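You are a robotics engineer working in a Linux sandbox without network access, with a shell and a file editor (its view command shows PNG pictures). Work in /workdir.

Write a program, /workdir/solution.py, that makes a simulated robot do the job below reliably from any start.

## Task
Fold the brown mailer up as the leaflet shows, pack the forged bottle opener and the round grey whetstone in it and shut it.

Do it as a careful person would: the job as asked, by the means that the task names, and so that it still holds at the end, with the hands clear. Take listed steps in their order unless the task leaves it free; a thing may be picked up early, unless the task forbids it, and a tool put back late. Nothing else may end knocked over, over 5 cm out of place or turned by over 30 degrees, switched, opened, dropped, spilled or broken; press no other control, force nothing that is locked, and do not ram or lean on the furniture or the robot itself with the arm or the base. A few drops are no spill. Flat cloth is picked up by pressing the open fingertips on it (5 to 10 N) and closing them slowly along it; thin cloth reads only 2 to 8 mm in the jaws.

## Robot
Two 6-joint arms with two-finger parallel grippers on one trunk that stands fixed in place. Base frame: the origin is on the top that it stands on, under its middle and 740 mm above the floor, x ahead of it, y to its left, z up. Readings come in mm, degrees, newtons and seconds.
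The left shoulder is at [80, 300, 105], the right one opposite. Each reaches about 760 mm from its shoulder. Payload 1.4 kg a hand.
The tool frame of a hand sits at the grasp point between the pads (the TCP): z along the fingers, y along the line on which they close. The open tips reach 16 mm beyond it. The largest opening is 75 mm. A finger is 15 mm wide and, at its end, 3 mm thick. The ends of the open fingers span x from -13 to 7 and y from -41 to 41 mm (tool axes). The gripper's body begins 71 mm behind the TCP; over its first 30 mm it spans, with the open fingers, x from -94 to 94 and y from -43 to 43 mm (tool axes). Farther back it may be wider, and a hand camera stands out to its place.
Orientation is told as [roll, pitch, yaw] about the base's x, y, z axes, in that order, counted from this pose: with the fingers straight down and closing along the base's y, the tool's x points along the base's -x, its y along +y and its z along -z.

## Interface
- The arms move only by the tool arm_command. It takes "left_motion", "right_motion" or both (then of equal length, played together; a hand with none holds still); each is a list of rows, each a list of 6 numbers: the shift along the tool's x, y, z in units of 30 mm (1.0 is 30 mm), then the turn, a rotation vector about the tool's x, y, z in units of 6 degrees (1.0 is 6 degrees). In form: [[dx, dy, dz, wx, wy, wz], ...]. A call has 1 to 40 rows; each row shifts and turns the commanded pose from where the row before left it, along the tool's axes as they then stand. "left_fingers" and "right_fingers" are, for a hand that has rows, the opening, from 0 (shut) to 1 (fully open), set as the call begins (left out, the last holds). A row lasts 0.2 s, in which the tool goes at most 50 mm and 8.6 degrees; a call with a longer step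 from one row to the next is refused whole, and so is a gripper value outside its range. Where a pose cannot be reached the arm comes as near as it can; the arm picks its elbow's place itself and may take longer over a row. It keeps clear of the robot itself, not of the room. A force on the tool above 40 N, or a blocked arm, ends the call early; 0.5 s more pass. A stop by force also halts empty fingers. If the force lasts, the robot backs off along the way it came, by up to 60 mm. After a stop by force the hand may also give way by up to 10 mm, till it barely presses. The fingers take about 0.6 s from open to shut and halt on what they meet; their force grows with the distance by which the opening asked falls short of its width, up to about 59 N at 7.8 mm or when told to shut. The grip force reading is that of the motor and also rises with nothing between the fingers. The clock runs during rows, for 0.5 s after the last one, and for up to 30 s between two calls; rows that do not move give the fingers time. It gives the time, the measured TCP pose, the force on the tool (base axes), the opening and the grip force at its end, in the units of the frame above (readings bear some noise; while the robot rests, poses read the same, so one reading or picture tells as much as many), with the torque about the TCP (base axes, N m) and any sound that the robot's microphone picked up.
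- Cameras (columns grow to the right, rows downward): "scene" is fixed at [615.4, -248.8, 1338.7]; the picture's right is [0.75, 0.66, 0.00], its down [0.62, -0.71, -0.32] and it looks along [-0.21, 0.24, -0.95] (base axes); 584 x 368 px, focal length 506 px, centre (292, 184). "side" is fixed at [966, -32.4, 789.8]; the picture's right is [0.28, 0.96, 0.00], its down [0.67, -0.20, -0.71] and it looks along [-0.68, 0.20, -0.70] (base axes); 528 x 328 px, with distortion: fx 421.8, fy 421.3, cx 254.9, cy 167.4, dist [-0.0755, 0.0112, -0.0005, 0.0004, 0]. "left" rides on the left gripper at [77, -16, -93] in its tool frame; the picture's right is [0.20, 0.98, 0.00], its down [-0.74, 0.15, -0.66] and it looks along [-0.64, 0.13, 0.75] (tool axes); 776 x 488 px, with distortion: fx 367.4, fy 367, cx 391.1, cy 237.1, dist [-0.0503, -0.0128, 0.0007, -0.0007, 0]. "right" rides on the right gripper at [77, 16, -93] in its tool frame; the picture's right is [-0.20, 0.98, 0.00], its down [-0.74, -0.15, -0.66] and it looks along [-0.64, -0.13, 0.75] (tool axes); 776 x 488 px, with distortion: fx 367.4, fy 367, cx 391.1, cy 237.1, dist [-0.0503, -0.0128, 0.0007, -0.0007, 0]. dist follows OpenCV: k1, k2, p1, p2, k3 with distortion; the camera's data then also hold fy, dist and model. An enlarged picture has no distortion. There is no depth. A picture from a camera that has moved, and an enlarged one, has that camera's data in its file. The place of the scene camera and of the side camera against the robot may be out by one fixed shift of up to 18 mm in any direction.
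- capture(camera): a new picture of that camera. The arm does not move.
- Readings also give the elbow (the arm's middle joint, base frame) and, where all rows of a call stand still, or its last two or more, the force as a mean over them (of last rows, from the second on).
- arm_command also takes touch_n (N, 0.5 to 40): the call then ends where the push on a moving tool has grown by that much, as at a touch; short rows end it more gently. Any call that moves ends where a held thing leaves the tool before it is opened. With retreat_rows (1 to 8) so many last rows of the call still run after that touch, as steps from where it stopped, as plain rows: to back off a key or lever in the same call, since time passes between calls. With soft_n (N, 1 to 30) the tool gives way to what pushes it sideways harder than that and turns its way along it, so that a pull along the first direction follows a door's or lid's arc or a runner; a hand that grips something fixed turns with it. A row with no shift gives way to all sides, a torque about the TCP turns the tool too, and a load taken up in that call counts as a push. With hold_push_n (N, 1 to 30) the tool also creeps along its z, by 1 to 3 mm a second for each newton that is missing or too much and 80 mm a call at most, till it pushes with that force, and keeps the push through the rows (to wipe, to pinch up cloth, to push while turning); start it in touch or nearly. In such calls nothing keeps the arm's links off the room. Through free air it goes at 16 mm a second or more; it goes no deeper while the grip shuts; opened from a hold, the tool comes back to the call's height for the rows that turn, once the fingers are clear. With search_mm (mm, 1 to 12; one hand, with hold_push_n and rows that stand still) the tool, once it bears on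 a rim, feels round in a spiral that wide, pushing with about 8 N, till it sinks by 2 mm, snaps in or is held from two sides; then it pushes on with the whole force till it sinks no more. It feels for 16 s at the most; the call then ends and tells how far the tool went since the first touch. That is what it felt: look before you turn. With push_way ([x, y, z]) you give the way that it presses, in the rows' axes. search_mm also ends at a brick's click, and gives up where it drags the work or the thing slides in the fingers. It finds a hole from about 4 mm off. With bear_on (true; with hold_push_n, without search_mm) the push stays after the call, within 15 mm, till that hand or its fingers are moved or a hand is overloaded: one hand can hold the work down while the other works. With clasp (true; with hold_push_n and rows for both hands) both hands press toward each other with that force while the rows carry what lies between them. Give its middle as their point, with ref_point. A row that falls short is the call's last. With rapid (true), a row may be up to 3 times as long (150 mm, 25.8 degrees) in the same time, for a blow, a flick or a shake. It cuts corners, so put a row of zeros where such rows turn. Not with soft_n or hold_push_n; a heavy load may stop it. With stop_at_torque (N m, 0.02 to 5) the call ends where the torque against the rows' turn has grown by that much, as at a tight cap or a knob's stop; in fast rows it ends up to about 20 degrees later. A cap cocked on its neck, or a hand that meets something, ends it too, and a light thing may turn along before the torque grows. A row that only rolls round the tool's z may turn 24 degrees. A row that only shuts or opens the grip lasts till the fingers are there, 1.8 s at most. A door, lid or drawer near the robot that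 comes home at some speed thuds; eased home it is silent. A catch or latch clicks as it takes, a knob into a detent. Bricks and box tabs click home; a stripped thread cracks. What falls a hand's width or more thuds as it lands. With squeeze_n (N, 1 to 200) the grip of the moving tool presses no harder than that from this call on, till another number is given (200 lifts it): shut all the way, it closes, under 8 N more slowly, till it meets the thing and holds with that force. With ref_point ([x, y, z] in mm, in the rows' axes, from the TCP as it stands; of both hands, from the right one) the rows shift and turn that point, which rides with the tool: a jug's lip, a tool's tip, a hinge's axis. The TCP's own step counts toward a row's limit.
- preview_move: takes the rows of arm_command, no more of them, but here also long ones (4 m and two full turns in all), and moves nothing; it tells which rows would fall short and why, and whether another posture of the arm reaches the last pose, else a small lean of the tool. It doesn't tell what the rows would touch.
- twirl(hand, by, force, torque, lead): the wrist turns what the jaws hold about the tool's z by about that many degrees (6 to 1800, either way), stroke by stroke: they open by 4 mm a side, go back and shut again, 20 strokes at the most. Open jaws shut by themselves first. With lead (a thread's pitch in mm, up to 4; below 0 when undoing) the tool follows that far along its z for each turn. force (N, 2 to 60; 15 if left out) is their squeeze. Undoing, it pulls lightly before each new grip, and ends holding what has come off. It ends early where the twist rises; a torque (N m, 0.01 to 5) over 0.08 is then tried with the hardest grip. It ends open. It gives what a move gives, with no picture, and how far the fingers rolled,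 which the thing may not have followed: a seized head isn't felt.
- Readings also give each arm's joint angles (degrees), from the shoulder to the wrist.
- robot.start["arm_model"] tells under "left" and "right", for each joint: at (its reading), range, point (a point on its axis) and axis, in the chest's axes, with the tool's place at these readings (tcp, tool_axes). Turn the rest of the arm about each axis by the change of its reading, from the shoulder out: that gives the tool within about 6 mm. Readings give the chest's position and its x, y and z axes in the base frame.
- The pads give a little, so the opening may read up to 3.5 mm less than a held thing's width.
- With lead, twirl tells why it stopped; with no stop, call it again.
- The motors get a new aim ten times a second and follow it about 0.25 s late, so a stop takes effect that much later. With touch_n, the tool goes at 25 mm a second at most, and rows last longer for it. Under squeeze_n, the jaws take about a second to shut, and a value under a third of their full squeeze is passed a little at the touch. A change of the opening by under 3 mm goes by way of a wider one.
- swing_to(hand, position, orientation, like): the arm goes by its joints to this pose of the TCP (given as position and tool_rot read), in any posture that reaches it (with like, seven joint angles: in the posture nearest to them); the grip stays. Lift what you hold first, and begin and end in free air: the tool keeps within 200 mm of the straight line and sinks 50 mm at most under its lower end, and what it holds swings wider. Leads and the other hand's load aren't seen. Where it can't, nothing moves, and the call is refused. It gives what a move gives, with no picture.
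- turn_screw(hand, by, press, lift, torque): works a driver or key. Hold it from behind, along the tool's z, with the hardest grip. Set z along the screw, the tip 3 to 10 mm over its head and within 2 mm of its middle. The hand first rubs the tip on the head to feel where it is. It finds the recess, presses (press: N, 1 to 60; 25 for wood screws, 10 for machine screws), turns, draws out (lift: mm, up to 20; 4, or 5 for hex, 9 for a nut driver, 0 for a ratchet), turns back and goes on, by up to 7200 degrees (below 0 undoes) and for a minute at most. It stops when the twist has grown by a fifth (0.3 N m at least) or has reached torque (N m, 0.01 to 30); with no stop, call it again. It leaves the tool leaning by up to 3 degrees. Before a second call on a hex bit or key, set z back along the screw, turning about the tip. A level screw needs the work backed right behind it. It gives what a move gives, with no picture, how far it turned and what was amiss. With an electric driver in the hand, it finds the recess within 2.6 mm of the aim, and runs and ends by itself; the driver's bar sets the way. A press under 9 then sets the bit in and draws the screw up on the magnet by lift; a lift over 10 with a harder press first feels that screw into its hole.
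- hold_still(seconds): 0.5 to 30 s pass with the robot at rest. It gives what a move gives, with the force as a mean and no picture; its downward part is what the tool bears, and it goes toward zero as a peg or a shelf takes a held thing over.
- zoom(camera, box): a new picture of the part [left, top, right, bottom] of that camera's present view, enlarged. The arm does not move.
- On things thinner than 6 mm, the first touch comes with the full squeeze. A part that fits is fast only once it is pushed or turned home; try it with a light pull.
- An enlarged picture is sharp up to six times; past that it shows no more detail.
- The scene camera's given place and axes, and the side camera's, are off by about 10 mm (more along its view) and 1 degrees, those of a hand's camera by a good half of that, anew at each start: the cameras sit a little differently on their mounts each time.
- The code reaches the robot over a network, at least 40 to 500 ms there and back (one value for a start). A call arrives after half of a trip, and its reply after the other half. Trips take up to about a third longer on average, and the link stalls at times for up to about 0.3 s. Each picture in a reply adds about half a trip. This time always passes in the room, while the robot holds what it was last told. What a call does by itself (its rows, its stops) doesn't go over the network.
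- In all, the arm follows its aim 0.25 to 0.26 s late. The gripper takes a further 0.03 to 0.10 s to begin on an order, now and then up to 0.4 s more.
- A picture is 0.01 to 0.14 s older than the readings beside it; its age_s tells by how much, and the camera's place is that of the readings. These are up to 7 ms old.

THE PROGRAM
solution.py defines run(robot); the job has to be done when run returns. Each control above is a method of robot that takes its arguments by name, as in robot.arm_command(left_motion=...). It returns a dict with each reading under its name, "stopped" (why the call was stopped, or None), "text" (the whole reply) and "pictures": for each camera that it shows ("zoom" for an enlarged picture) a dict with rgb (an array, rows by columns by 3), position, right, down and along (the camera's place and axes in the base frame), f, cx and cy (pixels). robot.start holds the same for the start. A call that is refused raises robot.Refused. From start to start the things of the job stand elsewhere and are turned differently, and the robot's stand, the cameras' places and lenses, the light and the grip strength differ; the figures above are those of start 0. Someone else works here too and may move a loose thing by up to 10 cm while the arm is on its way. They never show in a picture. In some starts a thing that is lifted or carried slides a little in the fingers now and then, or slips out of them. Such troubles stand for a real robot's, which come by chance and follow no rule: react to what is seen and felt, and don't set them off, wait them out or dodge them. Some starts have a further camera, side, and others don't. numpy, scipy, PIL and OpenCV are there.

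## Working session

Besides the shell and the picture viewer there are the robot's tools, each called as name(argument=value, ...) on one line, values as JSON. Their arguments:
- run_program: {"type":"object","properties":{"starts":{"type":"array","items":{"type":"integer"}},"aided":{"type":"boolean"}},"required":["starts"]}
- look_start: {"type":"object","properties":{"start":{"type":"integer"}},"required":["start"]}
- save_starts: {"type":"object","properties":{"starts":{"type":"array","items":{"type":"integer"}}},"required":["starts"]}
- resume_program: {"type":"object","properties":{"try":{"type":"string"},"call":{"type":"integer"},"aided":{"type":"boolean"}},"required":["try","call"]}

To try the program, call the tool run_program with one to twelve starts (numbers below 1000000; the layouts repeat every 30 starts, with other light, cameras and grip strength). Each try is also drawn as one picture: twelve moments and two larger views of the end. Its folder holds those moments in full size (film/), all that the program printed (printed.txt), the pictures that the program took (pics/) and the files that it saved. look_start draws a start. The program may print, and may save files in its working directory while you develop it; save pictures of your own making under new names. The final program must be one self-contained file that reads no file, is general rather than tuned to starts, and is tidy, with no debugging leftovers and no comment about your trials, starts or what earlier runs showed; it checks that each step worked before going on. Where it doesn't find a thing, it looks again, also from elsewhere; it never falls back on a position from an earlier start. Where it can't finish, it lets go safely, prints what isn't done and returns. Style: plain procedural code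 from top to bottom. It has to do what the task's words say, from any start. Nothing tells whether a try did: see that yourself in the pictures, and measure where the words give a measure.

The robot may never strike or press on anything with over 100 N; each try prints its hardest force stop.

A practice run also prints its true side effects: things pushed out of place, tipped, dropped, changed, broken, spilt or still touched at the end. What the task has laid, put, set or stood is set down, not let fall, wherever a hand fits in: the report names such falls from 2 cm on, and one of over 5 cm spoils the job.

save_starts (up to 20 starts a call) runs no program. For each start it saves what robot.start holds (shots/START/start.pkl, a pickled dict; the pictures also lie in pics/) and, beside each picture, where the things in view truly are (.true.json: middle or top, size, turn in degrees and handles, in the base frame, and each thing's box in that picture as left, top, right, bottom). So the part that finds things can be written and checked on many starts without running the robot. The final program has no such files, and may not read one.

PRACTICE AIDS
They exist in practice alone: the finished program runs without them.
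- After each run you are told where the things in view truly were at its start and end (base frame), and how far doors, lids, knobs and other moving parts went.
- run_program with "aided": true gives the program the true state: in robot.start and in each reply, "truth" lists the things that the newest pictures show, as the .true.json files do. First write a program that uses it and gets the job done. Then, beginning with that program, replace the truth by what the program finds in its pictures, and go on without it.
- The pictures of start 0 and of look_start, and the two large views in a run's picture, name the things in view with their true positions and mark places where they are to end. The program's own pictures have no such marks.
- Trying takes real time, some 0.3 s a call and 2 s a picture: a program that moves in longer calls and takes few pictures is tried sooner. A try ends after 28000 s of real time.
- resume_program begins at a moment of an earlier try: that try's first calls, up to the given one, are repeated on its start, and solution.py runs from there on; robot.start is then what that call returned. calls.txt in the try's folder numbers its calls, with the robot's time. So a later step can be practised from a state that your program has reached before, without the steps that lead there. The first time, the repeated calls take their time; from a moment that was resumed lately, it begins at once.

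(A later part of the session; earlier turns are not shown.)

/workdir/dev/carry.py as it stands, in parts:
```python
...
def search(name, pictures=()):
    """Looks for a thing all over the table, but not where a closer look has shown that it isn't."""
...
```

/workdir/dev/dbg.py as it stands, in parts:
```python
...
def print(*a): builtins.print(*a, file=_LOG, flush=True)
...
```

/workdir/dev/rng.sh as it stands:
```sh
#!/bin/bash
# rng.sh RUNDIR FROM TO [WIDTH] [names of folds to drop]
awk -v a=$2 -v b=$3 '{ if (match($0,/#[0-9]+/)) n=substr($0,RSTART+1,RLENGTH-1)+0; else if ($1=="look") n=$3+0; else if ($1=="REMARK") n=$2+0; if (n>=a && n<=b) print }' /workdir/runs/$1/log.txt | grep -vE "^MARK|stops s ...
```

```bash
cd /workdir; D='fe|be|lid|tuck|wing'; dev/rng.sh 063_start70 178 225 170 "$D"; echo; dev/rng.sh 063_start84 179 225 170 "$D"
```

```text
 look left 179 627 0.74 [241.7 -0.4 -89.3] front=69(0)
holding #181 L [-40 -63 30] w2 off [-2 1 -1] | [238 6 -88] front=68 back=75
 look right 184 591 0.76 [248.9 35.8 -91.4] back=74(1)
shifted #184 R [248 13 79] w24 off [0 -2 -1] L [-37 -61 29] w2 off [-2 -3 -3] | [245 40 -90] front=77 back=75
tipped #185 L [-56 -61 55] w2 off [0 -1 1] | [245 51 -90] 46.0 24 top-=3 outer-=20 front=76 back=75
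lowered #187 R [156 -6 15] w24 off [2 -1 -4] L [-44 -62 25] w2 off [-6 -2 -8] | [245 43 -90] outer-=7 front=77 top+=8 inner+=7 outer+=37 back=75
raised #188 R [126 -3 45] w24 off [2 1 -1] | [245 43 -90] 2.0 1 outer-=7 front=77 outer+=77 back=75
over #190 R [92 -1 52] w60 off [6 1 2] L [-41 -53 28] w2 off [-3 -2 -6] | [245 48 -90] outer-=6 front=92 top+=67 inner+=21 outer+=90 back=75
caught #191 R [86 -1 53] w48 off [3 2 1] L [-41 -53 28] w2 off [-3 -2 -6] | [245 48 -90] outer-=6 front=92 top+=72 inner+=21 outer+=90 back=75
 look left 197 432 0.56 [249. 44.3 -91.7] front=82(1) back=75(1) front ear-=83(1) back ear-=76(1)
 look left 199 254 0.40 [250. 43.1 -91.8] front=81(1) back=75(1) front ear-=82(1) back ear-=77(1)
landed #200 L [-103 -1 55] w48 off [-1 -4 0] | [245 53 -90] outer-=5 top+=75 inner+=19 outer+=89
pressed #201 L [-102 -3 51] w36 off [-3 -4 0] | [245 53 -90] outer-=5 top+=75 inner+=18 outer+=89
pressed #202 L [-99 -4 48] w24 off [-4 -4 1] | [245 53 -90] outer-=5 top+=75 inner+=18 outer+=89
pinch #203 R [79 -2 51] w41 off [-8 2 4] | [245 53 -90] outer-=5 top+=84 inner+=18 outer+=88
pinch #204 R [83 -3 46] w35 off [-5 1 1] | [245 53 -90] outer-=5 front=88 top+=98 inner+=18 outer+=89
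pinch #205 R [89 -3 46] w30 off [-1 2 3] | [245 53 -90] outer-=5 front=88 top+=100 inner+=27 outer+=90
pinch #206 R [95 -4 44] w27 off [3 2 1] | [245 53 -90] outer-=5 front=88 top+=100 inner+=42 outer+=90
shut #207 R [95 -4 50] w17 off [1 0 4] | [244 53 -90] 4.0 1 outer-=5 front=88 top+=98 inner+=60 outer+=90
roll #208 R [95 -4 49] w15 off [1 -1 3] | [244 53 -90] 3.0 1 outer-=5 top+=98 inner+=61 outer+=90
roll #209 R [95 -4 49] w13 off [1 0 2] | [244 53 -90] outer-=5 top+=98 inner+=61 outer+=90
roll #210 R [97 -3 48] w12 off [3 0 2] | [245 53 -90] outer-=5 top+=87 inner+=78 outer+=89
roll #211 R [97 -3 49] w10 off [3 1 3] | [245 53 -90] outer-=5 top+=75 inner+=96 outer+=89
back #212 R [97 -5 47] w12 off [-1 -2 -2] | [245 53 -90] outer-=5 top+=72 inner+=99 outer+=90
back #213 R [97 -5 47] w13 off [-1 -2 -2] | [245 53 -90] outer-=5 top+=72 inner+=99 outer+=90
back #214 R [97 -5 47] w14 off [0 -2 -2] | [245 54 -90] outer-=5 top+=72 inner+=100 outer+=90
opened #215 R [95 -3 49] w26 off [-2 0 0] | [245 53 -90] outer-=5 front=88 top+=69 inner+=72 outer+=86
home #218 R [93 -9 60] w0 off [0 -4 -2] | [245 53 -90] outer-=5 top+=58 inner+=61 outer+=51
 look right 221 408 0.64 [251.5 53.1 -91.1] front=81(1) back=81(0)
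side #221 | [245 53 -90] outer-=5 top+=57 inner+=58 outer+=51
Trouble: the side wall's tabs did not click.
RETRY #221 | [245 53 -90] outer-=5 top+=57 inner+=58 outer+=51
 RANGE left [2.5 -18.7 103.7 89. 72.9 -40.6]
 again scene [246.5 13.1 -88.1] 0.68493545

 look left 180 677 0.75 [264. 7.4 -84.2] front=68(0)
holding #182 L [-44 -66 28] w2 off [-6 -2 -3] | [262 -1 -87] front=69 back=70
 look right 185 689 0.82 [247.6 33.6 -91.1] back=70(1)
shifted #185 R [243 17 81] w24 off [0 1 1] L [-41 -63 29] w2 off [-6 -6 -4] | [248 27 -93] 2.0 1 front=78 back=70
tipped #186 L [-61 -64 52] w2 off [-5 -4 -2] | [248 39 -93] 47.0 24 front=78 back=70 outer-=18 top-=3
lowered #188 R [154 -5 16] w24 off [0 0 -3] L [-44 -73 23] w2 off [-6 -13 -10] | [246 28 -93] outer+=38 top+=8 inner+=7 front=79 back=70 outer-=6 
raised #189 R [124 -3 49] w24 off [0 1 3] | [246 28 -93] outer+=74 front=79 back=70 outer-=6 
over #191 R [90 0 57] w60 off [5 2 6] L [-44 -64 25] w2 off [-6 -12 -8] | [246 29 -94] outer+=90 top+=66 inner+=25 front=93 back=70 
caught #192 R [85 0 58] w48 off [2 2 6] L [-44 -63 25] w2 off [-6 -12 -8] | [246 29 -94] outer+=90 top+=69 inner+=23 front=93 back=70 
 look left 198 480 0.60 [247.7 36.9 -91.6] front=83(1) back=71(1) front ear-=79(1) back ear-=71(1)
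 look left 200 249 0.39 [248.1 37.1 -91.5] front=82(1) back=71(1) front ear-=77(1) back ear-=72(1)
landed #201 L [-110 -1 54] w55 off [-5 -7 -1] | [247 33 -93] outer+=90 top+=69 inner+=24 outer-=4 
pressed #202 L [-113 -13 43] w39 off [-12 -15 -9] | [247 33 -93] outer+=90 top+=72 inner+=22 outer-=4 
pressed #203 L [-104 -11 41] w24 off [-9 -11 -5] | [247 33 -93] outer+=90 top+=72 inner+=22 outer-=4 
pinch #204 R [79 3 57] w41 off [-8 7 10] | [248 33 -93] outer+=90 top+=78 inner+=22 outer-=4 
pinch #205 R [81 2 53] w36 off [-7 7 9] | [249 32 -92] outer+=90 top+=85 inner+=25 outer-=4 
pinch #206 R [91 1 50] w30 off [1 6 8] | [249 32 -92] outer+=90 top+=89 inner+=38 outer-=4 
 REMARK 207 ['stopped in row 3 (right hand): the held thing left the tool; the commanded pose is now the measured one']
pinch #208 R [95 -2 47] w27 off [4 4 4] | [249 32 -92] outer+=90 top+=88 inner+=57 outer-=4 
shut #209 R [94 -2 56] w14 off [0 0 6] | [249 34 -93] 5.0 2 outer+=90 top+=74 inner+=95 outer-=4 
roll #210 R [95 -1 54] w9 off [0 1 4] | [249 35 -93] 3.0 1 outer+=90 top+=61 inner+=118 outer-=4 
back #211 R [94 -4 50] w10 off [0 -2 -3] | [249 36 -94] outer+=90 top+=66 inner+=114 outer-=4 
back #212 R [94 -4 50] w11 off [-1 -3 -4] | [249 36 -94] outer+=90 top+=73 inner+=107 outer-=4 
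back #213 R [94 -5 49] w11 off [-1 -3 -4] | [249 37 -94] outer+=90 top+=75 inner+=105 outer-=4 
opened #214 R [99 -2 54] w26 off [5 -1 0] | [251 36 -93] outer+=90 top+=70 inner+=109 outer-=4 
home #217 R [98 -6 64] w0 off [5 -1 2] | [251 36 -93] outer+=50 top+=51 inner+=67 outer-=4 
 look right 220 486 0.62 [249.7 45.6 -90.2] front=82(0) back=81(0)
side #220 | [251 34 -93] outer+=50 top+=50 inner+=64 outer-=4 
Trouble: the side wall's tabs did not click.
RETRY #220 | [251 34 -93] outer+=50 top+=50 inner+=64 outer-=4 
 again scene [249.7 35.6 -90.2] 0.81376743
```

```bash
cd /workdir; cat > dev/sides.sh <<'E'
#!/bin/bash
# compact listing of the side-wall rolls
for d in "$@"; do echo "== $d"; python3 - "/workdir/runs/$d/log.txt" <<'P'
import re,sys
L=open(sys.argv[1]).read().split('\n'); out=[]; tag='+'
for i,l in enumerate(L):
    m=re.match(r'(holding|caught|pressed|pinch|shut|roll|back|opened|home|side) #(\d+)',l)
    if 'click' in l and 'REMARK' in l: out.append('CLICK%d'%l.count('click'))
    if not m: continue
    k=m.group(1); g=lambda n:(re.search(r'(?<![a-z])~?%s=(-?\d+)'%re.escape(n),l) or [0,'?'])[1]
    if k=='holding':
        if out: print(' '.join(out))
        out=['#'+m.group(2)]; tag='+' if ' L [' in l else '-'; continue
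    w=re.search(r' w(\d+)',l); off=re.search(r'off \[([^]]*)\]',l)
    if k in('caught',): out.append('%s c:%s/%s'%(tag,g('top'+tag),g('inner'+tag)))
    elif k=='pressed': 
        if out[-1].startswith('P'): out.pop()
        out.append('P[%s]'%','.join(off.group(1).split()))
    elif k=='side': out.append('END %s/%s/%s'%(g('outer'+tag),g('top'+tag),g('inner'+tag)))
    else: out.append('%s%s:%s/%s'%(k[0],w.group(1),g('top'+tag),g('inner'+tag)))
print(' '.join(out))
P
done
E
chmod +x dev/sides.sh; dev/sides.sh 063_start{60,63,72,76,64,78,70,84} 061_start{2,14,21,24,27,28} | cut -c1-260 | grep -v "^#[0-9]*$"
```

```text
== 063_start60
#173 + c:71/22 P[-3,-4,0] p42:86/18 p35:96/20 p27:100/41 p27:99/49 s18:97/61 r10:74/106 r9:68/111 CLICK2 b11:80/100 o26:80/99 h0:94/87 END 90/93/87
#213 - c:99/11 p41:98/13 p35:98/28 p30:97/47 p28:88/68 s16:73/98 r10:62/118 r9:60/120 b12:74/106 CLICK2 b13:81/100 o26:81/100 h0:94/87 END 90/93/87
#340 p58:93/86 p49:93/86 p41:93/86 p36:93/86 p29:93/86 o70:93/86
== 063_start63
#182 + c:68/27 P[-1,0,2] p41:86/25 p35:91/29 p29:92/49 p30:92/58 s15:74/95 r10:63/116 r8:60/120 b11:72/108 b12:79/101 CLICK2 b13:82/99 o26:81/99 h0:88/92 END 90/87/92
#224 - c:99/13 p41:98/16 p35:98/28 p30:98/50 p27:98/60 s21:82/82 r11:63/117 r10:60/120 b13:74/106 CLICK2 b14:80/100 o26:80/100 h0:94/87 END 90/93/87
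#357 p60:94/86 p49:94/86 p40:94/86 p36:94/86 p28:94/86 o70:93/86
== 063_start72
#182 + c:68/29 P[-4,0,1] p41:83/26 p35:90/28 p30:89/49 p30:90/56 s13:69/105 r10:61/118 b10:65/115 b12:74/107 CLICK2 b13:80/100 o26:80/100 h0:81/100 END 90/80/100
#223 - c:97/11 p41:98/11 p35:99/22 p30:98/43 p28:99/57 s18:76/92 r11:62/118 r9:60/120 b11:73/108 CLICK2 b13:80/100 o26:80/100 h0:94/86 END 90/93/86
#356 p59:92/87 p51:92/87 p42:92/87 p36:92/87 p29:92/87 o71:92/87
== 063_start76
#181 + c:68/35 P[-4,-1,2] p41:80/34 p35:88/39 p30:93/48 p27:93/63 s14:70/104 r10:61/119 b11:67/113 b13:76/105 CLICK2 b14:81/99 o26:81/99 h0:87/94 END 90/86/94
#222 - c:98/9 p41:98/10 p38:99/21 p30:99/36 p27:99/52 s21:97/62 r11:70/110 r9:64/116 b11:76/104 CLICK2 b12:83/97 o27:83/97 h0:94/86 END 90/93/86
#357 p59:93/87 p50:93/87 p42:93/87 p36:93/87 p28:93/87 o70:93/87
== 063_start64
#218 + c:70/24 P[0,1,2] p42:86/21 p35:87/24 p30:94/34 p28:95/45 s16:95/64 r15:95/65 r12:77/91 r9:69/109 CLICK2 b10:82/98 o26:82/97 h0:91/89 END 90/90/89
#260 - c:76/10 p41:84/8 p35:90/8 p30:92/16 p27:91/11 s0:69/6 r0:72/6 b0:71/6 b0:72/6 b0:73/7 o26:52/4 h0:52/4 END 40/43/2
#310 - c:84/8 p42:86/9 p36:89/10 p30:91/16 p27:90/11 s0:70/7 r0:72/7 b0:71/7 b0:73/7 b0:74/8 o26:52/5 h0:52/5 END 40/45/3
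#671 p58:41/2 p50:41/2 p41:41/2 p36:41/2 p29:41/2 o69:41/2 p59:52/4 p50:52/4 p45:52/4 p35:52/4 p29:52/4 o70:52/4
== 063_start78
#173 + c:68/29 P[-7,-2,0] p41:86/30 p35:88/36 p30:98/43 p25:99/56 s16:75/94 r10:60/119 r9:60/120 b11:71/109 b12:79/101 CLICK2 b14:80/100 o26:80/100 h0:88/93 END 90/86/93
#215 - c:24/10 p41:18/5 p35:18/6 p30:19/7 p27:20/8 s7:13/-4 r6:12/-2 b6:14/-2 b7:17/-2 b8:20/-1 o26:13/3 h2:70/10
#457 p58:28/? p50:28/? p41:28/? p35:28/? p30:28/? o70:28/? p60:34/2 p52:34/2 p43:34/2 p34:34/2 p30:34/2 o70:34/1
== 063_start70
#181 + c:72/21 P[-4,-4,1] p41:84/18 p35:98/18 p30:100/27 p27:100/42 s17:98/60 r15:98/61 r13:98/61 r12:87/78 r10:75/96 b12:72/99 b13:72/99 b14:72/100 o26:69/72 h0:58/61 END 51/57/58
#238 + c:55/60 P[-4,-2,2] p41:42/80 p35:59/70 p30:69/73 p27:77/76 s13:69/106 r9:60/120 b10:66/114 b11:72/109 b13:77/104 o26:76/103 CLICK2 h0:81/98 END 90/81/98
#280 - c:82/9 p41:89/9 p36:86/14 p30:79/36 p28:90/33 s11:91/70 r10:89/73 r10:88/76 b10:92/71 b10:92/71 b0:66/49 o26:61/45 h0:62/55 END 51/53/41
== 063_start84
#182 + c:69/23 P[-9,-11,-5] p41:78/22 p36:85/25 p30:89/38 p27:88/57 s14:74/95 r9:61/118 b10:66/114 b11:73/107 b11:75/105 o26:70/109 h0:51/67 END 50/50/64
#237 + c:45/69 P[-2,-6,1] p43:29/85 p37:22/91 p33:3/110 p34:5/108 s8:34/80 r0:37/77 b0:40/78 b0:40/78 b0:40/78 o26:36/72 h0:33/69
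#292 - c:65/22 p41:66/22 p35:68/24 p30:68/25 p27:70/25 s0:61/16 r0:56/15 b0:60/16 b0:62/16 b0:61/16 o26:51/14 h0:79/24 END 50/42/11
#342 - c:71/26 p42:71/27 p35:66/45 p30:62/57 p28:59/70 s14:49/98 r11:39/112 r10:34/116 r10:32/117 r9:30/119 b8:32/117 b8:33/117 b0:42/70 o26:42/70 h0:40/79 END 47/40/69
#397 - c:24/88 p41:30/80 p37:28/81 p34:11/99 p32:17/93 s0:38/74 r0:38/75 b0:36/77 b0:36/77 b0:36/77 o26:36/77 h0:34/81 END 51/35/69
#447 - c:28/85 p44:6/105 p41:-17/125 p41:-3/113 p43:5/105 s35:5/105 r27:2/108 r22:-2/111 r18:-2/111 r15:-5/115 b0:26/90 b0:26/90 b0:26/90 o26:20/87 h0:21/95 END 50/9/71
== 061_start2
#180 + c:71/22 P[-5,-4,-1] p41:87/20 p35:96/21 p22:99/51 p26:99/50 s14:77/91 r10:67/113 b10:70/110 b11:78/102 CLICK2 b12:84/96 o26:84/95 h0:91/89 END 90/90/89
#222 - c:98/10 p41:98/11 p38:98/22 p29:98/42 p27:99/51 s20:97/62 r11:69/109 r9:63/116 b11:76/104 CLICK2 b12:83/98 o26:83/98 h0:91/90 END 90/90/90
#350 p57:94/86 p49:94/86 p41:94/86 p35:94/86 p31:94/86 o70:94/86
== 061_start14
== 061_start21
#192 + c:71/30 P[-6,-4,0] p41:86/26 p34:96/29 p29:97/40 p26:97/57 s18:84/80 r10:66/114 b11:72/108 b12:79/102 CLICK2 b13:85/95 o26:85/95 h0:85/95 END 90/85/95
#234 - c:98/10 p41:97/10 p35:98/20 p29:97/42 p26:98/56 s17:79/88 r10:65/115 b11:71/109 b12:78/102 CLICK2 b13:84/96 o26:84/96 h0:89/92 END 90/88/91
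#362 p60:93/86 p52:93/86 p45:93/86 p38:93/86 p30:93/86 o70:93/86
== 061_start24
#181 + c:71/22 P[-14,-13,-7] p41:85/19 p35:88/23 p30:90/36 p28:90/49 s14:78/89 r9:63/117 b9:66/114 b10:73/107 CLICK2 b11:80/101 o26:79/100 h0:86/94 END 90/85/94
#223 - c:88/17 p42:91/19 p37:91/32 p30:91/52 p27:83/74 s14:68/109 r10:61/119 r9:60/120 b11:71/109 b13:78/102 CLICK2 b14:80/100 o27:80/100 h0:80/100 END 90/80/100
#364 p60:79/100 p51:79/100 p48:79/100 p39:79/100 p30:79/100 o70:79/100
== 061_start27
#189 + c:69/28 P[-5,-3,0] p41:87/27 p35:97/29 p30:99/40 p27:99/55 s17:78/89 r10:64/116 r8:60/119 b12:72/108 b12:79/101 CLICK2 b14:80/100 o26:80/100 h0:94/87 END 90/93/87
#232 - c:91/11 p41:94/10 p35:98/17 p31:99/31 p27:99/48 s16:83/82 r10:69/111 r9:62/117 b11:73/107 CLICK2 b11:80/101 o26:80/100 h0:87/94 END 90/87/94
#360 p60:86/93 p53:86/93 p43:86/93 p37:86/93 p31:86/93 o69:86/93
== 061_start28
#166 + c:69/34 P[-5,-4,-1] p41:76/33 p34:98/29 p30:99/43 p25:90/67 s16:74/96 r10:60/119 b11:66/114 b12:74/106 CLICK2 b14:80/100 o27:80/100 h0:94/86 END 90/93/86
#208 - c:98/12 p42:97/12 p36:98/30 p28:97/54 p26:98/59 s20:86/78 r10:62/117 r9:60/120 b12:73/107 CLICK2 b13:81/100 o26:81/100 h0:94/86 END 90/93/86
#336 p58:92/87 p51:92/87 p42:92/87 p35:92/87 p31:92/87 o70:92/87
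```

```bash
cd /workdir; cat dev/sim.py; cat dev/e33.py
```

```text
"""My own rough replica (measured sizes, guessed card law) for checking motions: sim.py [x y yaw] [fold=deg ...]"""
import sys,os,time,pickle,numpy as np,cv2,mujoco
from scipy.spatial.transform import Rotation as Ro
from scipy.spatial import ConvexHull
os.chdir('/workdir/tmp'); G={}
exec(compile(open(os.environ.get('SOL','/workdir/solution.py')).read(),'solution','exec'),G)
PANELS,NAMES,SIDE,FINGER,forward,inverse=[G[k] for k in('PANELS','NAMES','SIDE','FINGER','forward','inverse')]
sys.path.insert(0,'/workdir/dev'); import selfc; MARGIN=selfc.make(G)
R0=np.diag([-1.,1,-1]); MU=float(os.environ.get('MU',1.2)); KC=float(os.environ.get('KC',.7)); MT=float(os.environ.get('MT',.33))
def f(v): return ' '.join('%.6g'%x for x in np.ravel(v))
def bx(x0,x1,y0,y1,z0,z1): return np.array([(x,y,z) for x in(x0,x1) for y in(y0,y1) for z in(z0,z1)],float)
def cyl(a,b,r,n=10):
    a,b=np.array(a,float),np.array(b,float); d=(b-a)/np.linalg.norm(b-a); u=np.cross(d,[.3,.5,.8]); u/=np.linalg.norm(u); v=np.cross(d,u)
    return np.array([p+r*(np.cos(t)*u+np.sin(t)*v) for p in(a,b) for t in np.arange(n)*2*np.pi/n])
GEO={}; assets=[]
def geom(name,P,col,extra=''):
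    GEO[name]=(P,col); assets.append(f'<mesh name="{name}" vertex="{f(P/1000)}"/>'); return f'<geom name="{name}" type="mesh" mesh="{name}" {extra}/>'
def inert(m,p=(0,0,0),i=1e-3): return f'<inertial mass="{m}" pos="{f(p)}" diaginertia="{i} {i} {i}"/>'
def arm(h):
    s=SIDE[h]; c=(90,90,100) if s>0 else (110,90,70); E=f'contype="{2 if s>0 else 4}" conaffinity="{13 if s>0 else 11}" priority="1" friction="{MU} .005 .0001"'
    fl=np.radians([.33,.75,.5,.33,.5,.5])*[80,80,80,10,10,10]; dm=[5,5,5,1,1,1]
    J=lambda i,ax:f'<joint name="{h}{i}" axis="{f(ax)}" damping="{dm[i]}" frictionloss="{fl[i]}" armature="{.03 if i<3 else .005}" solreffriction=".004 1" solimpfriction=".99 .999 .001"/>'
    fo=252.24*np.array([-np.sin(np.radians(13.76)),0,np.cos(np.radians(13.76))]); fing=''
    for sd in(-1,1):
        S=G['finger_points'](0,sd); gs=''.join(geom(f'{h} finger{sd} {i}',np.r_[S[i],S[i+1]],c,E) for i in range(len(S)-1))+geom(f'{h} finger{sd} root',bx(-85,10,0,sd*26,-71,-57),c,E)
        fing+=f'<body name="{h}f{sd}" gravcomp="1">{inert(.07,i=1e-4)}<joint name="{h}f{sd}" type="slide" axis="0 {sd} 0" range="0 .0375" damping="30" armature=".3" solreflimit=".004 1"/>{gs}</body>'
    hand=geom(h+' rail',bx(-94,10,-43,43,-92,-71),c,E)+geom(h+' motor',cyl((-44,0,-90),(-44,0,-195),30),c,E)+geom(h+' camera',bx(70,104,-16*s-17,-16*s+17,-122,-86),c,E)+geom(h+' stalk',cyl((-20,0,-122),(80,-16*s,-112),9,6),c,E)
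    return f'''<body gravcomp="1" pos="{f([.06,.3*s,.105])}">{inert(.5)}{J(0,(0,0,-s))}{geom(h+' base',cyl((0,0,-100),(0,0,35),50),c,'contype="0" conaffinity="9"')}
<body gravcomp="1" pos=".02 0 0">{inert(1.4,(0,0,.13),.01)}{J(1,(0,1,0))}{geom(h+' upper',cyl((0,0,0),(0,0,290),40),(200,200,200),E)}
<body gravcomp="1" pos="0 0 .264">{inert(1,fo/2000,.006)}{J(2,(0,1,0))}{geom(h+' fore',cyl((-50,0,0),fo*1.1,33),(200,200,200),E)}
<body gravcomp="1" pos="{f(fo/1000)}">{inert(.45,(0,0,.05))}{J(3,(0,1,0))}{geom(h+' wrist',cyl((0,0,-20),(0,0,74),36),c,E)}{geom(h+' wrist motor',cyl((-100,0,74),(30,0,74),30),c,E)}
<body gravcomp="1" pos="0 0 .074">{inert(.35)}{J(4,(-s,0,0))}
<body gravcomp="1">{inert(.1)}{J(5,(0,0,-s))}<body name="{h}" gravcomp="1" pos=".0441 0 .1659">{inert(.6,(-.03,0,-.1))}{hand}{fing}</body></body></body></body></body></body></body>'''
def panel(n,origin):
    par,(px,py),(dx,dy),out=PANELS[n]; o=np.array([px,py,1.5]) if par else np.array([0,0,1.5]); out=np.array(out,float)
    P=np.array([(x,y,z) for x,y in out for z in(0,3)])-o; a=ConvexHull(out).volume
    j=f'<joint name="{n}" axis="{dy} {-dx} 0" stiffness="{KC*hl(n)/1000}" damping="{.06*KC*hl(n)/1000}" armature="2e-5" frictionloss="{.12*hl(n)/1000}" range="{-5 if n=="lid" else -12} {175 if n[-4:-1] in ("ear","ing") or n=="tuck" else 140}" solreffriction=".004 1" solimpfriction=".99 .999 .001" solreflimit=".004 1"/>' if par else '<freejoint name="box"/>'
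    col=(215,165,110) if n[:3] in('bas','lid','out') else (225,140,90) if 'ear' in n or 'wing' in n else (195,170,120)
    if not par: j+='<geom name="sole" type="box" size=".0983 .054 .0016" mass="1e-4" contype="0" conaffinity="8"/>'
    return f'<body name="{n}" pos="{f((o-origin)/1000)}">{j}{geom(n,P,col,f"""mass="{a*8e-7}" contype="1" conaffinity="15" """)}'+''.join(panel(k,o) for k in NAMES if PANELS[k][0]==n)+'</body>'
def hl(n): return {'fro':190,'bac':190,'lid':175,'tuc':165,'out':105,'top':99,'inn':98,'win':92}[n[:3]] if 'ear' not in n else 53
THINGS=[('opener',bx(-66,66,-9,9,-8.5,8.5),(50,50,50)),('stone',cyl((0,0,-8.5),(0,0,8.5),27.5,14),(170,170,170))]
body=arm('left')+arm('right')+panel('base',np.zeros(3))+''.join(f'<body name="{n}" pos="{-.3} {.2*i-.1} .009"><freejoint name="{n}"/><geom type="box" size="{".066 .009 .0085" if i==0 else ".019 .019 .0085"}" mass=".001" contype="0" conaffinity="8"/>{geom(n,P,c,"""mass=".1" contype="0" conaffinity="23" """)}</body>' for i,(n,P,c) in enumerate(THINGS))
post=geom('post',cyl((10,0,4),(10,0,25),55),(60,60,90),'contype="8" conaffinity="7"')+geom('pole',cyl((10,0,25),(10,0,700),16),(60,60,90),'contype="8" conaffinity="7"')
act=''.join(f'<position name="{h}{i}" joint="{h}{i}" kp="{80 if i<3 else 10}"/>' for h in SIDE for i in range(6))+''.join(f'<position name="{h}f" joint="{h}f1" kp="30000" forcerange="-100 100"/>' for h in SIDE)
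ex=''.join(f'<exclude body1="{a}" body2="{b}"/>' for t in'+-' for a,b in(('outer'+t,'inner'+t),('base','inner'+t)))
m=mujoco.MjModel.from_xml_string(f'''<mujoco><option timestep=".002" integrator="implicitfast" cone="elliptic" impratio="10"/><default><geom friction="{MT} .005 .0001" solref=".004 1" solimp=".95 .99 .001"/></default>
<asset>{''.join(assets)}</asset><worldbody><geom name="table" type="plane" size="2 2 .1" contype="8" conaffinity="7"/>{post}{body}</worldbody><contact>{ex}</contact>
<equality>{''.join(f'<joint joint1="{h}f1" joint2="{h}f-1" solref=".004 1" solimp=".99 .999 .001"/>' for h in SIDE)}</equality><actuator>{act}</actuator></mujoco>''')
d=mujoco.MjData(m); QA={h:[m.joint(f'{h}{i}').qposadr[0] for i in range(6)] for h in SIDE}; HI=[m.joint(n).qposadr[0] for n in NAMES[1:]]
FACES={}
for n,(P,c) in GEO.items():
    H=ConvexHull(P); F={}
    for s_,e in zip(H.simplices,H.equations): F.setdefault(tuple(np.round(e,3)),set()).update(s_)
    FACES[n]=[(np.array(e[:3]),list(i)) for e,i in F.items()]
def render(eye,at,size=(400,280),span=420,label=''):
    eye,at=np.array(eye,float),np.array(at,float); a=at-eye; D=np.linalg.norm(a); a/=D; r=np.cross(a,[0,0,1]); r/=np.linalg.norm(r); M=np.stack([r,np.cross(a,r),a]); W,H=size; fo=W*D/span
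    im=np.full((H,W,3),235,np.uint8); Z=np.zeros((H,W))
    for n,(P,c) in GEO.items():
        b=m.geom(n).bodyid[0]; R=d.xmat[b].reshape(3,3); Q=(P@R.T+d.xpos[b]*1000-eye)@M.T
        if Q[:,2].min()<50: continue
        U=Q[:,:2]/Q[:,2:]*fo+[W/2,H/2]
        for nn,i in FACES[n]:
            N=M@R@nn; k=N@Q[i[0]]
            if k>=0: continue
            x0,y0=np.maximum(U[i].min(0).astype(int)-1,0); x1,y1=np.minimum(U[i].max(0).astype(int)+2,[W,H])
            if x1<=x0 or y1<=y0: continue
            mk=np.zeros((y1-y0,x1-x0),np.uint8); hull=cv2.convexHull(np.round((U[i]-[x0,y0])*16).astype(np.int32)); cv2.fillConvexPoly(mk,hull,1,8,4); cv2.polylines(mk,[hull],True,2,1,8,4)
            iz=np.minimum((N[0]*(np.arange(x0,x1)-W/2)[None]/fo+N[1]*(np.arange(y0,y1)-H/2)[:,None]/fo+N[2])/k,1/Q[i,2].min())
            ok=(mk>0)&(iz>Z[y0:y1,x0:x1]); Z[y0:y1,x0:x1][ok]=iz[ok]; sh=.65+.35*abs((R@nn)@[.3,.4,.87])
            im[y0:y1,x0:x1][ok]=(np.array(c[::-1])*sh*np.where(mk[ok]==2,.6,1)[:,None]).astype(np.uint8)
    cv2.putText(im,label,(4,16),0,.5,(0,0,200),1); return im
class Sim:
    class Refused(Exception): pass
    def __init__(s,box,folds={}):
        s.cmd={}; s.open={h:.0375 for h in SIDE}; s.sq={h:59 for h in SIDE}; f0=np.array([folds.get(n,0.) for n in NAMES[1:]]); s.rest=np.maximum(f0-7,0); s.peak=np.where(f0>0,(f0+1)/.6,0); s.shots=[]; s.latched={}; s.hits={}
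        for h in SIDE:
            q=np.array([0,24.8,75,80,90,0.]); d.qpos[QA[h]]=np.radians(q-[0,0,0,0,90,0]); s.cmd[h]=forward(h,q)
            for sd in(1,-1): d.joint(f'{h}f{sd}').qpos=.0375
        s.q={h:d.qpos[QA[h]].copy() for h in SIDE}; d.qpos[HI]=np.radians(f0)
        d.joint('box').qpos=[box[0]/1000,box[1]/1000,.0015,np.cos(np.radians(box[2]/2)),0,0,np.sin(np.radians(box[2]/2))]; mujoco.mj_forward(m,d); s.start=s.reply()
    def folds(s): return dict(zip(NAMES[1:],np.degrees(d.qpos[HI])))
    def box(s): R=d.body('base').xmat.reshape(3,3); return np.r_[d.body('base').xpos[:2]*1000,np.degrees(np.arctan2(R[1,0],R[0,0]))],np.degrees(np.arccos(min(R[2,2],1)))
    def reply(s):
        r={'time':d.time,'stopped':None,'text':'','pictures':{}}
        for h in SIDE:
            r[h+'_position']=d.body(h).xpos*1000; r[h+'_tool_rot']=Ro.from_matrix(d.body(h).xmat.reshape(3,3)@R0).as_euler('xyz',degrees=True)
            r[h+'_joint angles']=np.insert(np.degrees(d.qpos[QA[h]])+[0,0,0,0,90,0],2,0); r[h+'_width']=round(max(d.joint(h+'f1').qpos[0]*2000,0),1); r[h+'_grip_force']=0
        b,t=s.box(); F=s.folds()
        r['truth']=[{'name':'brown mailer','centre':[*b[:2],round(d.body('base').xpos[2]*1000)],'yaw':b[2],'tilt':round(t)}]+[{'name':k,'now':F[v]} for k,v in G['TN'].items()]
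        return r
    def tick(s,goal):
        for h in SIDE:
            s.q[h]+=(goal[h]-s.q[h])*.12; i=m.actuator(h+'0').id; d.ctrl[i:i+6]=s.q[h]; a=m.actuator(h+'f'); c=d.ctrl[a.id] if d.time else .0375
            d.ctrl[a.id]=c+np.clip((s.open[h] or -.004)-c,-.0012,.0012); a.forcerange=[-2*s.sq[h],100]
        th=np.degrees(d.qpos[HI]); want=.6*th-6; s.rest=np.maximum(s.rest,want*.8); s.rest+=np.maximum(want-s.rest,0)*.02/3
        s.peak=np.maximum(s.peak,th)
        for i,n in enumerate(NAMES[1:]):
            if not any(i in ii for ii in s.latched.values()): m.jnt_stiffness[m.joint(n).id]=.88*hl(n)/1000/np.radians(max(.46*s.peak[i]+7,14))
        for t in'+-':
            ii=[NAMES.index(k+t)-1 for k in('outer','top','inner')]; P=d.body('inner'+t); e=d.body('base').xmat.reshape(3,3).T@(P.xpos+P.xmat.reshape(3,3)@[float(t+'.0564'),0,0]-d.body('base').xpos)*1000
            if t not in s.latched and abs(e[0])>89 and abs(e[0])<96 and e[2]<4.5 and th[ii[2]]>40:
                s.latched[t]=ii; G['print']('   SIM click',t); G['state']['clicks']+=2
                for i in ii: m.joint(NAMES[i+1]).stiffness=5
        if len(s.latched)==2:
            s.latched['tray']=[i for i,n in enumerate(NAMES[1:]) if n[:3] not in('lid','tuc','win')]
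            for i in s.latched['tray']: j=m.joint(NAMES[i+1]); j.stiffness=20; j.damping=.3; j.armature=2e-3; m.geom(NAMES[i+1]).contype=16; m.geom(NAMES[i+1]).conaffinity=7
            m.geom('base').contype=16; m.geom('base').conaffinity=7
        for ii in s.latched.values(): s.rest[ii]=90
        m.qpos_spring[HI]=np.radians(s.rest); mujoco.mj_step(m,d,10)
        for i,c in enumerate(d.contact):
            a,b=m.geom(c.geom1).name,m.geom(c.geom2).name; ra,rb=a.startswith(('left','right')),b.startswith(('left','right'))
            if ra or rb:
                if not ra: a,b=b,a
                F=np.zeros(6); mujoco.mj_contactForce(m,d,i,F)
                if F[0]>.05: k=(a,b); s.hits[k]=max(s.hits.get(k,0),F[0])
    def run(s,T):
        goal={h:np.radians(inverse(h,*s.cmd[h])[0]-[0,0,0,0,90,0]) for h in SIDE}; old=getattr(s,'goal',goal); n=int(round(T/.02))
        for i in range(n): s.tick({h:old[h]+(goal[h]-old[h])*min((i+1)/10,1) for h in SIDE})
        s.goal=goal
    def arm_command(s,**k):
        s.hits={}; s.run(.2); worst=(99,'')
        for h in SIDE:
            if h+'_fingers' in k: s.open[h]=k[h+'_fingers']*.0375
            if 'squeeze_n' in k and h+'_motion' in k: s.sq[h]=min(k['squeeze_n'],59)
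        for i in range(len(k.get('left_motion') or k['right_motion'])):
            for h in SIDE:
                if h+'_motion' in k: r=np.array(k[h+'_motion'][i]); p,R=s.cmd[h]; s.cmd[h]=(p+R@r[:3]*30,R@Ro.from_rotvec(np.radians(r[3:]*6)).as_matrix())
            s.run(.2); worst=min(worst,MARGIN(*[inverse(h,*s.cmd[h])[0] for h in SIDE]))
        if worst[0]<15: G['print']('   SIM SELF %.0f %s'%worst)
        s.run(.7 if 'squeeze_n' not in k else 2)
        bad={f'{a}/{b}':round(float(v),1) for(a,b),v in s.hits.items() if 'finger' not in a or b.startswith(('left','right','po')) or (b=='table' and a[-1]!='0') or os.environ.get('ALL')}
        if bad: G['print']('   SIM HIT',bad)
        return s.reply()
    def hold_still(s,seconds): s.run(seconds); return s.reply()
    def preview_move(s,**k):
        for h in SIDE:
            if h+'_motion' in k:
                p,R=s.cmd[h]
                for r in np.array(k[h+'_motion']):
                    p,R=p+R@r[:3]*30,R@Ro.from_rotvec(np.radians(r[3:]*6)).as_matrix(); c=dict(s.cmd); c[h]=(p,R)
                    if MARGIN(*[inverse(g,*c[g])[0] for g in SIDE])[0]<10: return {'text':'fall short'}
        return {'text':''}
    def put(s,n,x,y,yaw): d.joint(n).qpos=[x/1000,y/1000,.009,np.cos(np.radians(yaw/2)),0,0,np.sin(np.radians(yaw/2))]; mujoco.mj_forward(m,d)
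    def thing(s,n): b=d.body('opener' if 'opener' in n else 'stone'); R=b.xmat.reshape(3,3); return np.r_[b.xpos[:2]*1000,np.degrees(np.arctan2(R[1,0],R[0,0]))],b.xpos[2]*1000
    def capture(s,camera): s.run(.2); return {'text':''}
    def shot(s,label,eye=(250,-600,450),at=(0,0,50),span=480):
        b,_=s.box(); B=G['spin']((0,0,1),b[2]); c=np.r_[b[:2],0]; s.shots.append(render(c+B@eye,c+B@at,span=span,label=str(label)))
def look(h,loose=None,*a,**k):
    G['call']('capture',camera=h); st=G['state']; st['belief'][:3]=S.box()[0]+rng.normal(0,NOISE,3)*[1,1,.3]; F=S.folds()
    st['folds']={**st['folds'],**{n:F[n]+rng.normal(0,NOISE*2) for n in loose or {}}}; return {'good':200,'share':.8}
if __name__=='__main__':
    a=[x for x in sys.argv[1:] if '=' not in x]; NOISE=float(os.environ.get('NOISE',0)); rng=np.random.default_rng(int(os.environ.get('SEED',0)))
    F={}
    for x in sys.argv[1:]:
        if '=' in x: k,v=x.split('='); F.update({n:float(v) for n in NAMES if n==k or n[:-1]==k.replace('_',' ') or n==k.replace('_',' ')})
    S=Sim([float(x) for x in a],F); G.update(look=look,picture=lambda c:None,find_mailer=lambda *a:(S.box()[0],.8),find_mount=lambda h:True,find_thing=lambda n,*a:(S.thing(n)[0],.8),shot=S.shot,BLOB=None,SIM=S,dump=lambda:0); t=time.time(); G['run'](S)
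    print(open('log.txt').read(),'sim %.0f s, real %.0f s'%(d.time,time.time()-t))
    if S.shots:
        c=3 if len(S.shots)<=9 else 4; I=S.shots+[S.shots[0]*0]*(-len(S.shots)%c); cv2.imwrite('s.png',np.vstack([np.hstack(I[i:i+c]) for i in range(0,len(I),c)]))
def trial():
    state['belief'][:3]=SIM.box()[0]; state['folds']=SIM.folds(); travel({HAND[s]:[porch(s) if state['folds']['outer+']<80 or os.environ['S'][:2] in('10','11') else beside(s)] for s in HAND})
    state['leaflet']=np.array([9e3,0,0])
    if 'T' in os.environ:
        o,w=eval(os.environ['T']); SIM.put('opener',*o); SIM.put('stone',*w); state['things']={n:SIM.thing(n)[0] for n in JAWS}
    if 'STAND' in os.environ: STAND[0]=float(os.environ['STAND'])
    for i in eval(os.environ['S']+','): STEPS[i][1](*STEPS[i][2]); say('DONE '+STEPS[i][0])
    if 'T' in os.environ: print([(to_box([*SIM.thing(n)[0][:2],SIM.thing(n)[1]]),round(wrapped(SIM.thing(n)[0][2]+90))) for n in JAWS])
```

```bash
cd /workdir; D='fe|be|lid|tuck|wing|outer\+|top\+|inner\+'; for a in "64 257 292" "78 212 252" "70 277 312" "60 210 245"; do set -- $a; echo == $1; dev/rng.sh 063_start$1 $2 $3 170 "$D" | sed -E 's/ (outer|top|inner)\+=[0-9]+//g'| grep -v "^roll\|^back\|RANGE"; done
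```

```text
== 64
 look right 258 402 0.68 [252.7 56. -88.4] front=86(0)
holding #260 R [39 -56 30] w2 off [1 -2 -3] | [260 57 -89] front=85 back=91
 look left 263 497 0.64 [253. -33.2 -92. ] back=91(1)
shifted #263 L [-248 7 93] w24 off [9 10 12] R [37 -56 32] w2 off [3 -1 -1] | [258 -24 -90] front=85 back=91
tipped #264 R [57 -56 53] w2 off [1 -1 -2] | [258 -37 -91] 39.0 23 front=85 back=91
lowered #266 L [-144 7 33] w23 off [10 12 14] R [39 -57 28] w2 off [1 -3 -5] | [261 -26 -92] front=85 inner-=5 top-=5 outer-=48
raised #267 L [-116 5 63] w23 off [8 10 17] | [261 -27 -92] front=85 outer-=85
over #269 L [-83 6 67] w61 off [3 8 17] R [40 -51 29] w2 off [2 0 -4] | [264 -31 -93] front=91 inner-=11 top-=67 outer-=90
caught #270 L [-77 5 65] w49 off [6 7 13] R [40 -51 29] w2 off [2 0 -4] | [264 -31 -93] front=91 inner-=10 top-=76 outer-=90
 look right 276 334 0.51 [250.4 -40.4 -92.6] 
pinch #278 L [-72 5 66] w41 off [14 9 19] | [261 -35 -93] inner-=8 top-=84 outer-=85
pinch #279 L [-82 5 63] w35 off [6 9 19] | [261 -35 -94] inner-=8 top-=90 outer-=90
pinch #280 L [-90 4 61] w30 off [1 9 19] | [261 -35 -94] inner-=16 top-=92 outer-=90
pinch #281 L [-86 4 65] w27 off [5 10 22] | [261 -35 -94] inner-=11 top-=91 outer-=90
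shut #282 L [-89 11 85] w0 off [6 7 19] | [261 -35 -94] inner-=6 top-=69 outer-=78
opened #287 L [-80 18 108] w26 off [7 6 20] | [262 -35 -94] inner-=4 top-=52
home #290 L [-110 -21 40] w0 off [-17 -16 -22] | [262 -35 -94] front=84 inner-=4 top-=52 outer-=51
== 78
 look right 213 419 0.69 [249.3 45.4 -89.6] front=87(0)
holding #215 R [39 -54 31] w2 off [1 0 -2] | [256 44 -90] front=86 outer-=4 back=90
 look left 218 446 0.56 [251.1 -34.9 -91.1] back=89(1)
shifted #218 L [-257 3 80] w24 off [0 0 -1] R [35 -53 32] w2 off [3 -1 -1] | [254 -27 -90] 3.0 1 front=86 back=90
tipped #219 R [58 -53 56] w2 off [2 1 2] | [255 -57 -92] 9.0 4 front=86 back=90
lowered #221 L [-160 1 13] w24 off [-7 6 -6] R [32 -53 43] w2 off [-6 2 10] | [261 -32 -91] 3.0 1 front=87 outer-=13 top-=8 inner-=7 back=90
raised #222 L [-125 0 44] w24 off [-1 4 -2] | [261 -32 -91] 4.0 2 front=88 outer-=42 top-=4 inner-=3
over #224 L [-106 -3 43] w60 off [-20 -1 -8] R [35 -47 43] w2 off [-3 4 9] | [262 -32 -91] 3.0 1 front=91 outer-=42 top-=14 inner-=13
caught #225 L [-110 -2 38] w53 off [-27 1 -14] R [35 -47 43] w2 off [-3 4 9] | [262 -32 -91] 2.0 1 front=91 outer-=39 top-=24 inner-=10
 REMARK 227 ['stopped in row 3 (left hand): the held thing left the tool; the commanded pose is now the measured one']
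 look right 232 394 0.55 [256.6 -35.7 -89.7] 
 REMARK 234 ['stopped in row 3 (left hand): the held thing left the tool; the commanded pose is now the measured one']
pinch #235 L [-104 0 44] w41 off [-17 4 -3] | [261 -33 -92] outer-=50 top-=18 inner-=5
pinch #236 L [-88 -3 43] w35 off [0 1 -1] | [259 -32 -92] outer-=56 top-=18 inner-=6
pinch #237 L [-86 -3 43] w30 off [5 2 1] | [260 -32 -92] outer-=65 top-=19 inner-=7
pinch #238 L [-87 -5 44] w27 off [4 0 1] | [262 -31 -90] outer-=72 top-=20 inner-=8
shut #239 L [-90 -2 49] w7 off [4 3 2] | [267 -22 -88] outer-=90 top-=13 inner-=-4
opened #244 L [-90 -3 50] w26 off [-3 -1 0] | [268 -30 -88] outer-=76 top-=13 inner-=3
home #247 L [-137 -13 36] w2 off [-44 -8 -26] | [266 -32 -88] outer-=22 top-=70 inner-=10
 look left 250 FAILED
 look left 251 FAILED
Trouble: the mailer does not look as it should.
RETRY #251 | [153 72 -138] 19.0 11 front=83 outer-=48 top-=30 back=87
 again scene [431.1 148.7 -58.1] 0.23861045
 again side [171.1 93.7 -133.1] 0.7183072
== 70
 look right 278 356 0.67 [246.7 53.6 -93.5] front=91(0)
holding #280 R [37 -52 33] w2 off [-1 -1 0] | [238 59 -92] outer-=7 front=91 back=89
 look left 283 458 0.58 [250.6 -25.4 -89.9] back=90(1)
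shifted #283 L [-244 14 94] w24 off [6 5 12] R [38 -53 33] w2 off [0 -2 -1] | [245 -20 -88] front=91 back=89
tipped #284 R [55 -54 54] w2 off [-1 -2 -1] | [244 -29 -88] 40.0 23 front=91 back=89
lowered #286 L [-146 5 35] w24 off [8 10 15] R [33 -51 35] w2 off [-5 0 2] | [250 -13 -89] 9.0 4 inner-=6 top-=7 outer-=42 front=91
raised #287 L [-118 3 60] w23 off [6 7 14] | [250 -14 -88] 8.0 4 outer-=78 front=91
over #289 L [-87 4 64] w60 off [-1 7 14] R [36 -51 31] w2 off [-2 0 -3] | [250 -14 -89] inner-=10 top-=72 outer-=90 front=91
caught #290 L [-82 4 62] w49 off [1 7 11] R [36 -51 31] w2 off [-2 0 -3] | [250 -14 -89] inner-=9 top-=82 outer-=90 front=91
 look right 296 327 0.48 [253.9 -23.6 -90.5] 
pinch #298 L [-77 3 64] w41 off [9 7 17] | [249 -21 -90] inner-=9 top-=89 outer-=84
pinch #299 L [-81 2 64] w36 off [7 7 20] | [249 -21 -90] inner-=14 top-=86 outer-=90
pinch #300 L [-90 1 63] w30 off [1 7 20] | [249 -22 -90] inner-=36 top-=79 outer-=90
pinch #301 L [-91 2 62] w28 off [0 7 19] | [249 -23 -90] inner-=33 top-=90 outer-=90
shut #302 L [-94 4 80] w11 off [1 2 16] | [250 -25 -90] 10.0 5 inner-=70 top-=91 outer-=90
 REMARK 307 ['stopped in row 4 (left hand): the held thing left the tool; the commanded pose is now the measured one']
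opened #309 L [-97 5 80] w26 off [-3 -1 1] | [250 -30 -90] inner-=45 top-=61 outer-=62
home #312 L [-89 -7 66] w0 off [4 -2 4] | [247 -31 -89] inner-=55 top-=62 outer-=56
== 60
 look right 211 447 0.69 [253.3 41.4 -89.7] front=89(0)
holding #213 R [39 -53 30] w2 off [1 0 -3] | [249 38 -91] back=90 front=88 outer-=6 
 look left 216 477 0.57 [248.6 -32.4 -90.9] back=89(0)
shifted #216 L [-254 7 84] w24 off [1 -2 1] R [37 -52 31] w2 off [4 -2 -2] | [245 -33 -91] 3.0 1 back=90 front=88 
tipped #217 R [58 -54 54] w2 off [2 0 0] | [243 -47 -93] 44.0 23 back=90 front=88 
lowered #219 L [-153 -6 19] w24 off [0 -1 0] R [45 -54 26] w2 off [7 -1 -7] | [244 -38 -93] back=89 front=89 outer-=39 top-=7 inner-=6
raised #220 L [-123 -3 48] w24 off [1 1 2] | [244 -38 -93] front=89 outer-=79 
over #222 L [-88 -3 53] w59 off [-2 -1 3] R [43 -50 27] w2 off [5 1 -7] | [245 -44 -93] front=91 outer-=90 top-=95 inner-=9
caught #223 L [-81 -3 51] w50 off [2 -1 0] R [43 -50 27] w2 off [5 1 -7] | [245 -44 -93] front=91 outer-=90 top-=99 inner-=11
 look right 229 401 0.56 [243.9 -43.6 -92.3] 
pinch #231 L [-76 -2 54] w41 off [10 2 7] | [238 -46 -94] outer-=88 top-=98 inner-=13
pinch #232 L [-84 -1 50] w35 off [4 4 6] | [238 -46 -94] outer-=89 top-=98 inner-=28
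pinch #233 L [-91 -2 46] w30 off [0 3 3] | [238 -47 -94] outer-=90 top-=97 inner-=47
pinch #234 L [-96 -3 48] w28 off [-4 2 6] | [238 -48 -94] outer-=89 top-=88 inner-=68
shut #235 L [-93 -2 55] w16 off [1 1 5] | [239 -49 -94] 4.0 2 outer-=90 top-=73 inner-=98
 REMARK 239 ['heard: click, click']
opened #240 L [-94 -4 56] w26 off [0 -1 2] | [236 -50 -92] outer-=90 top-=81 inner-=100
home #243 L [-94 -10 67] w0 off [-1 -5 5] | [236 -50 -92] outer-=90 top-=94 inner-=87
```

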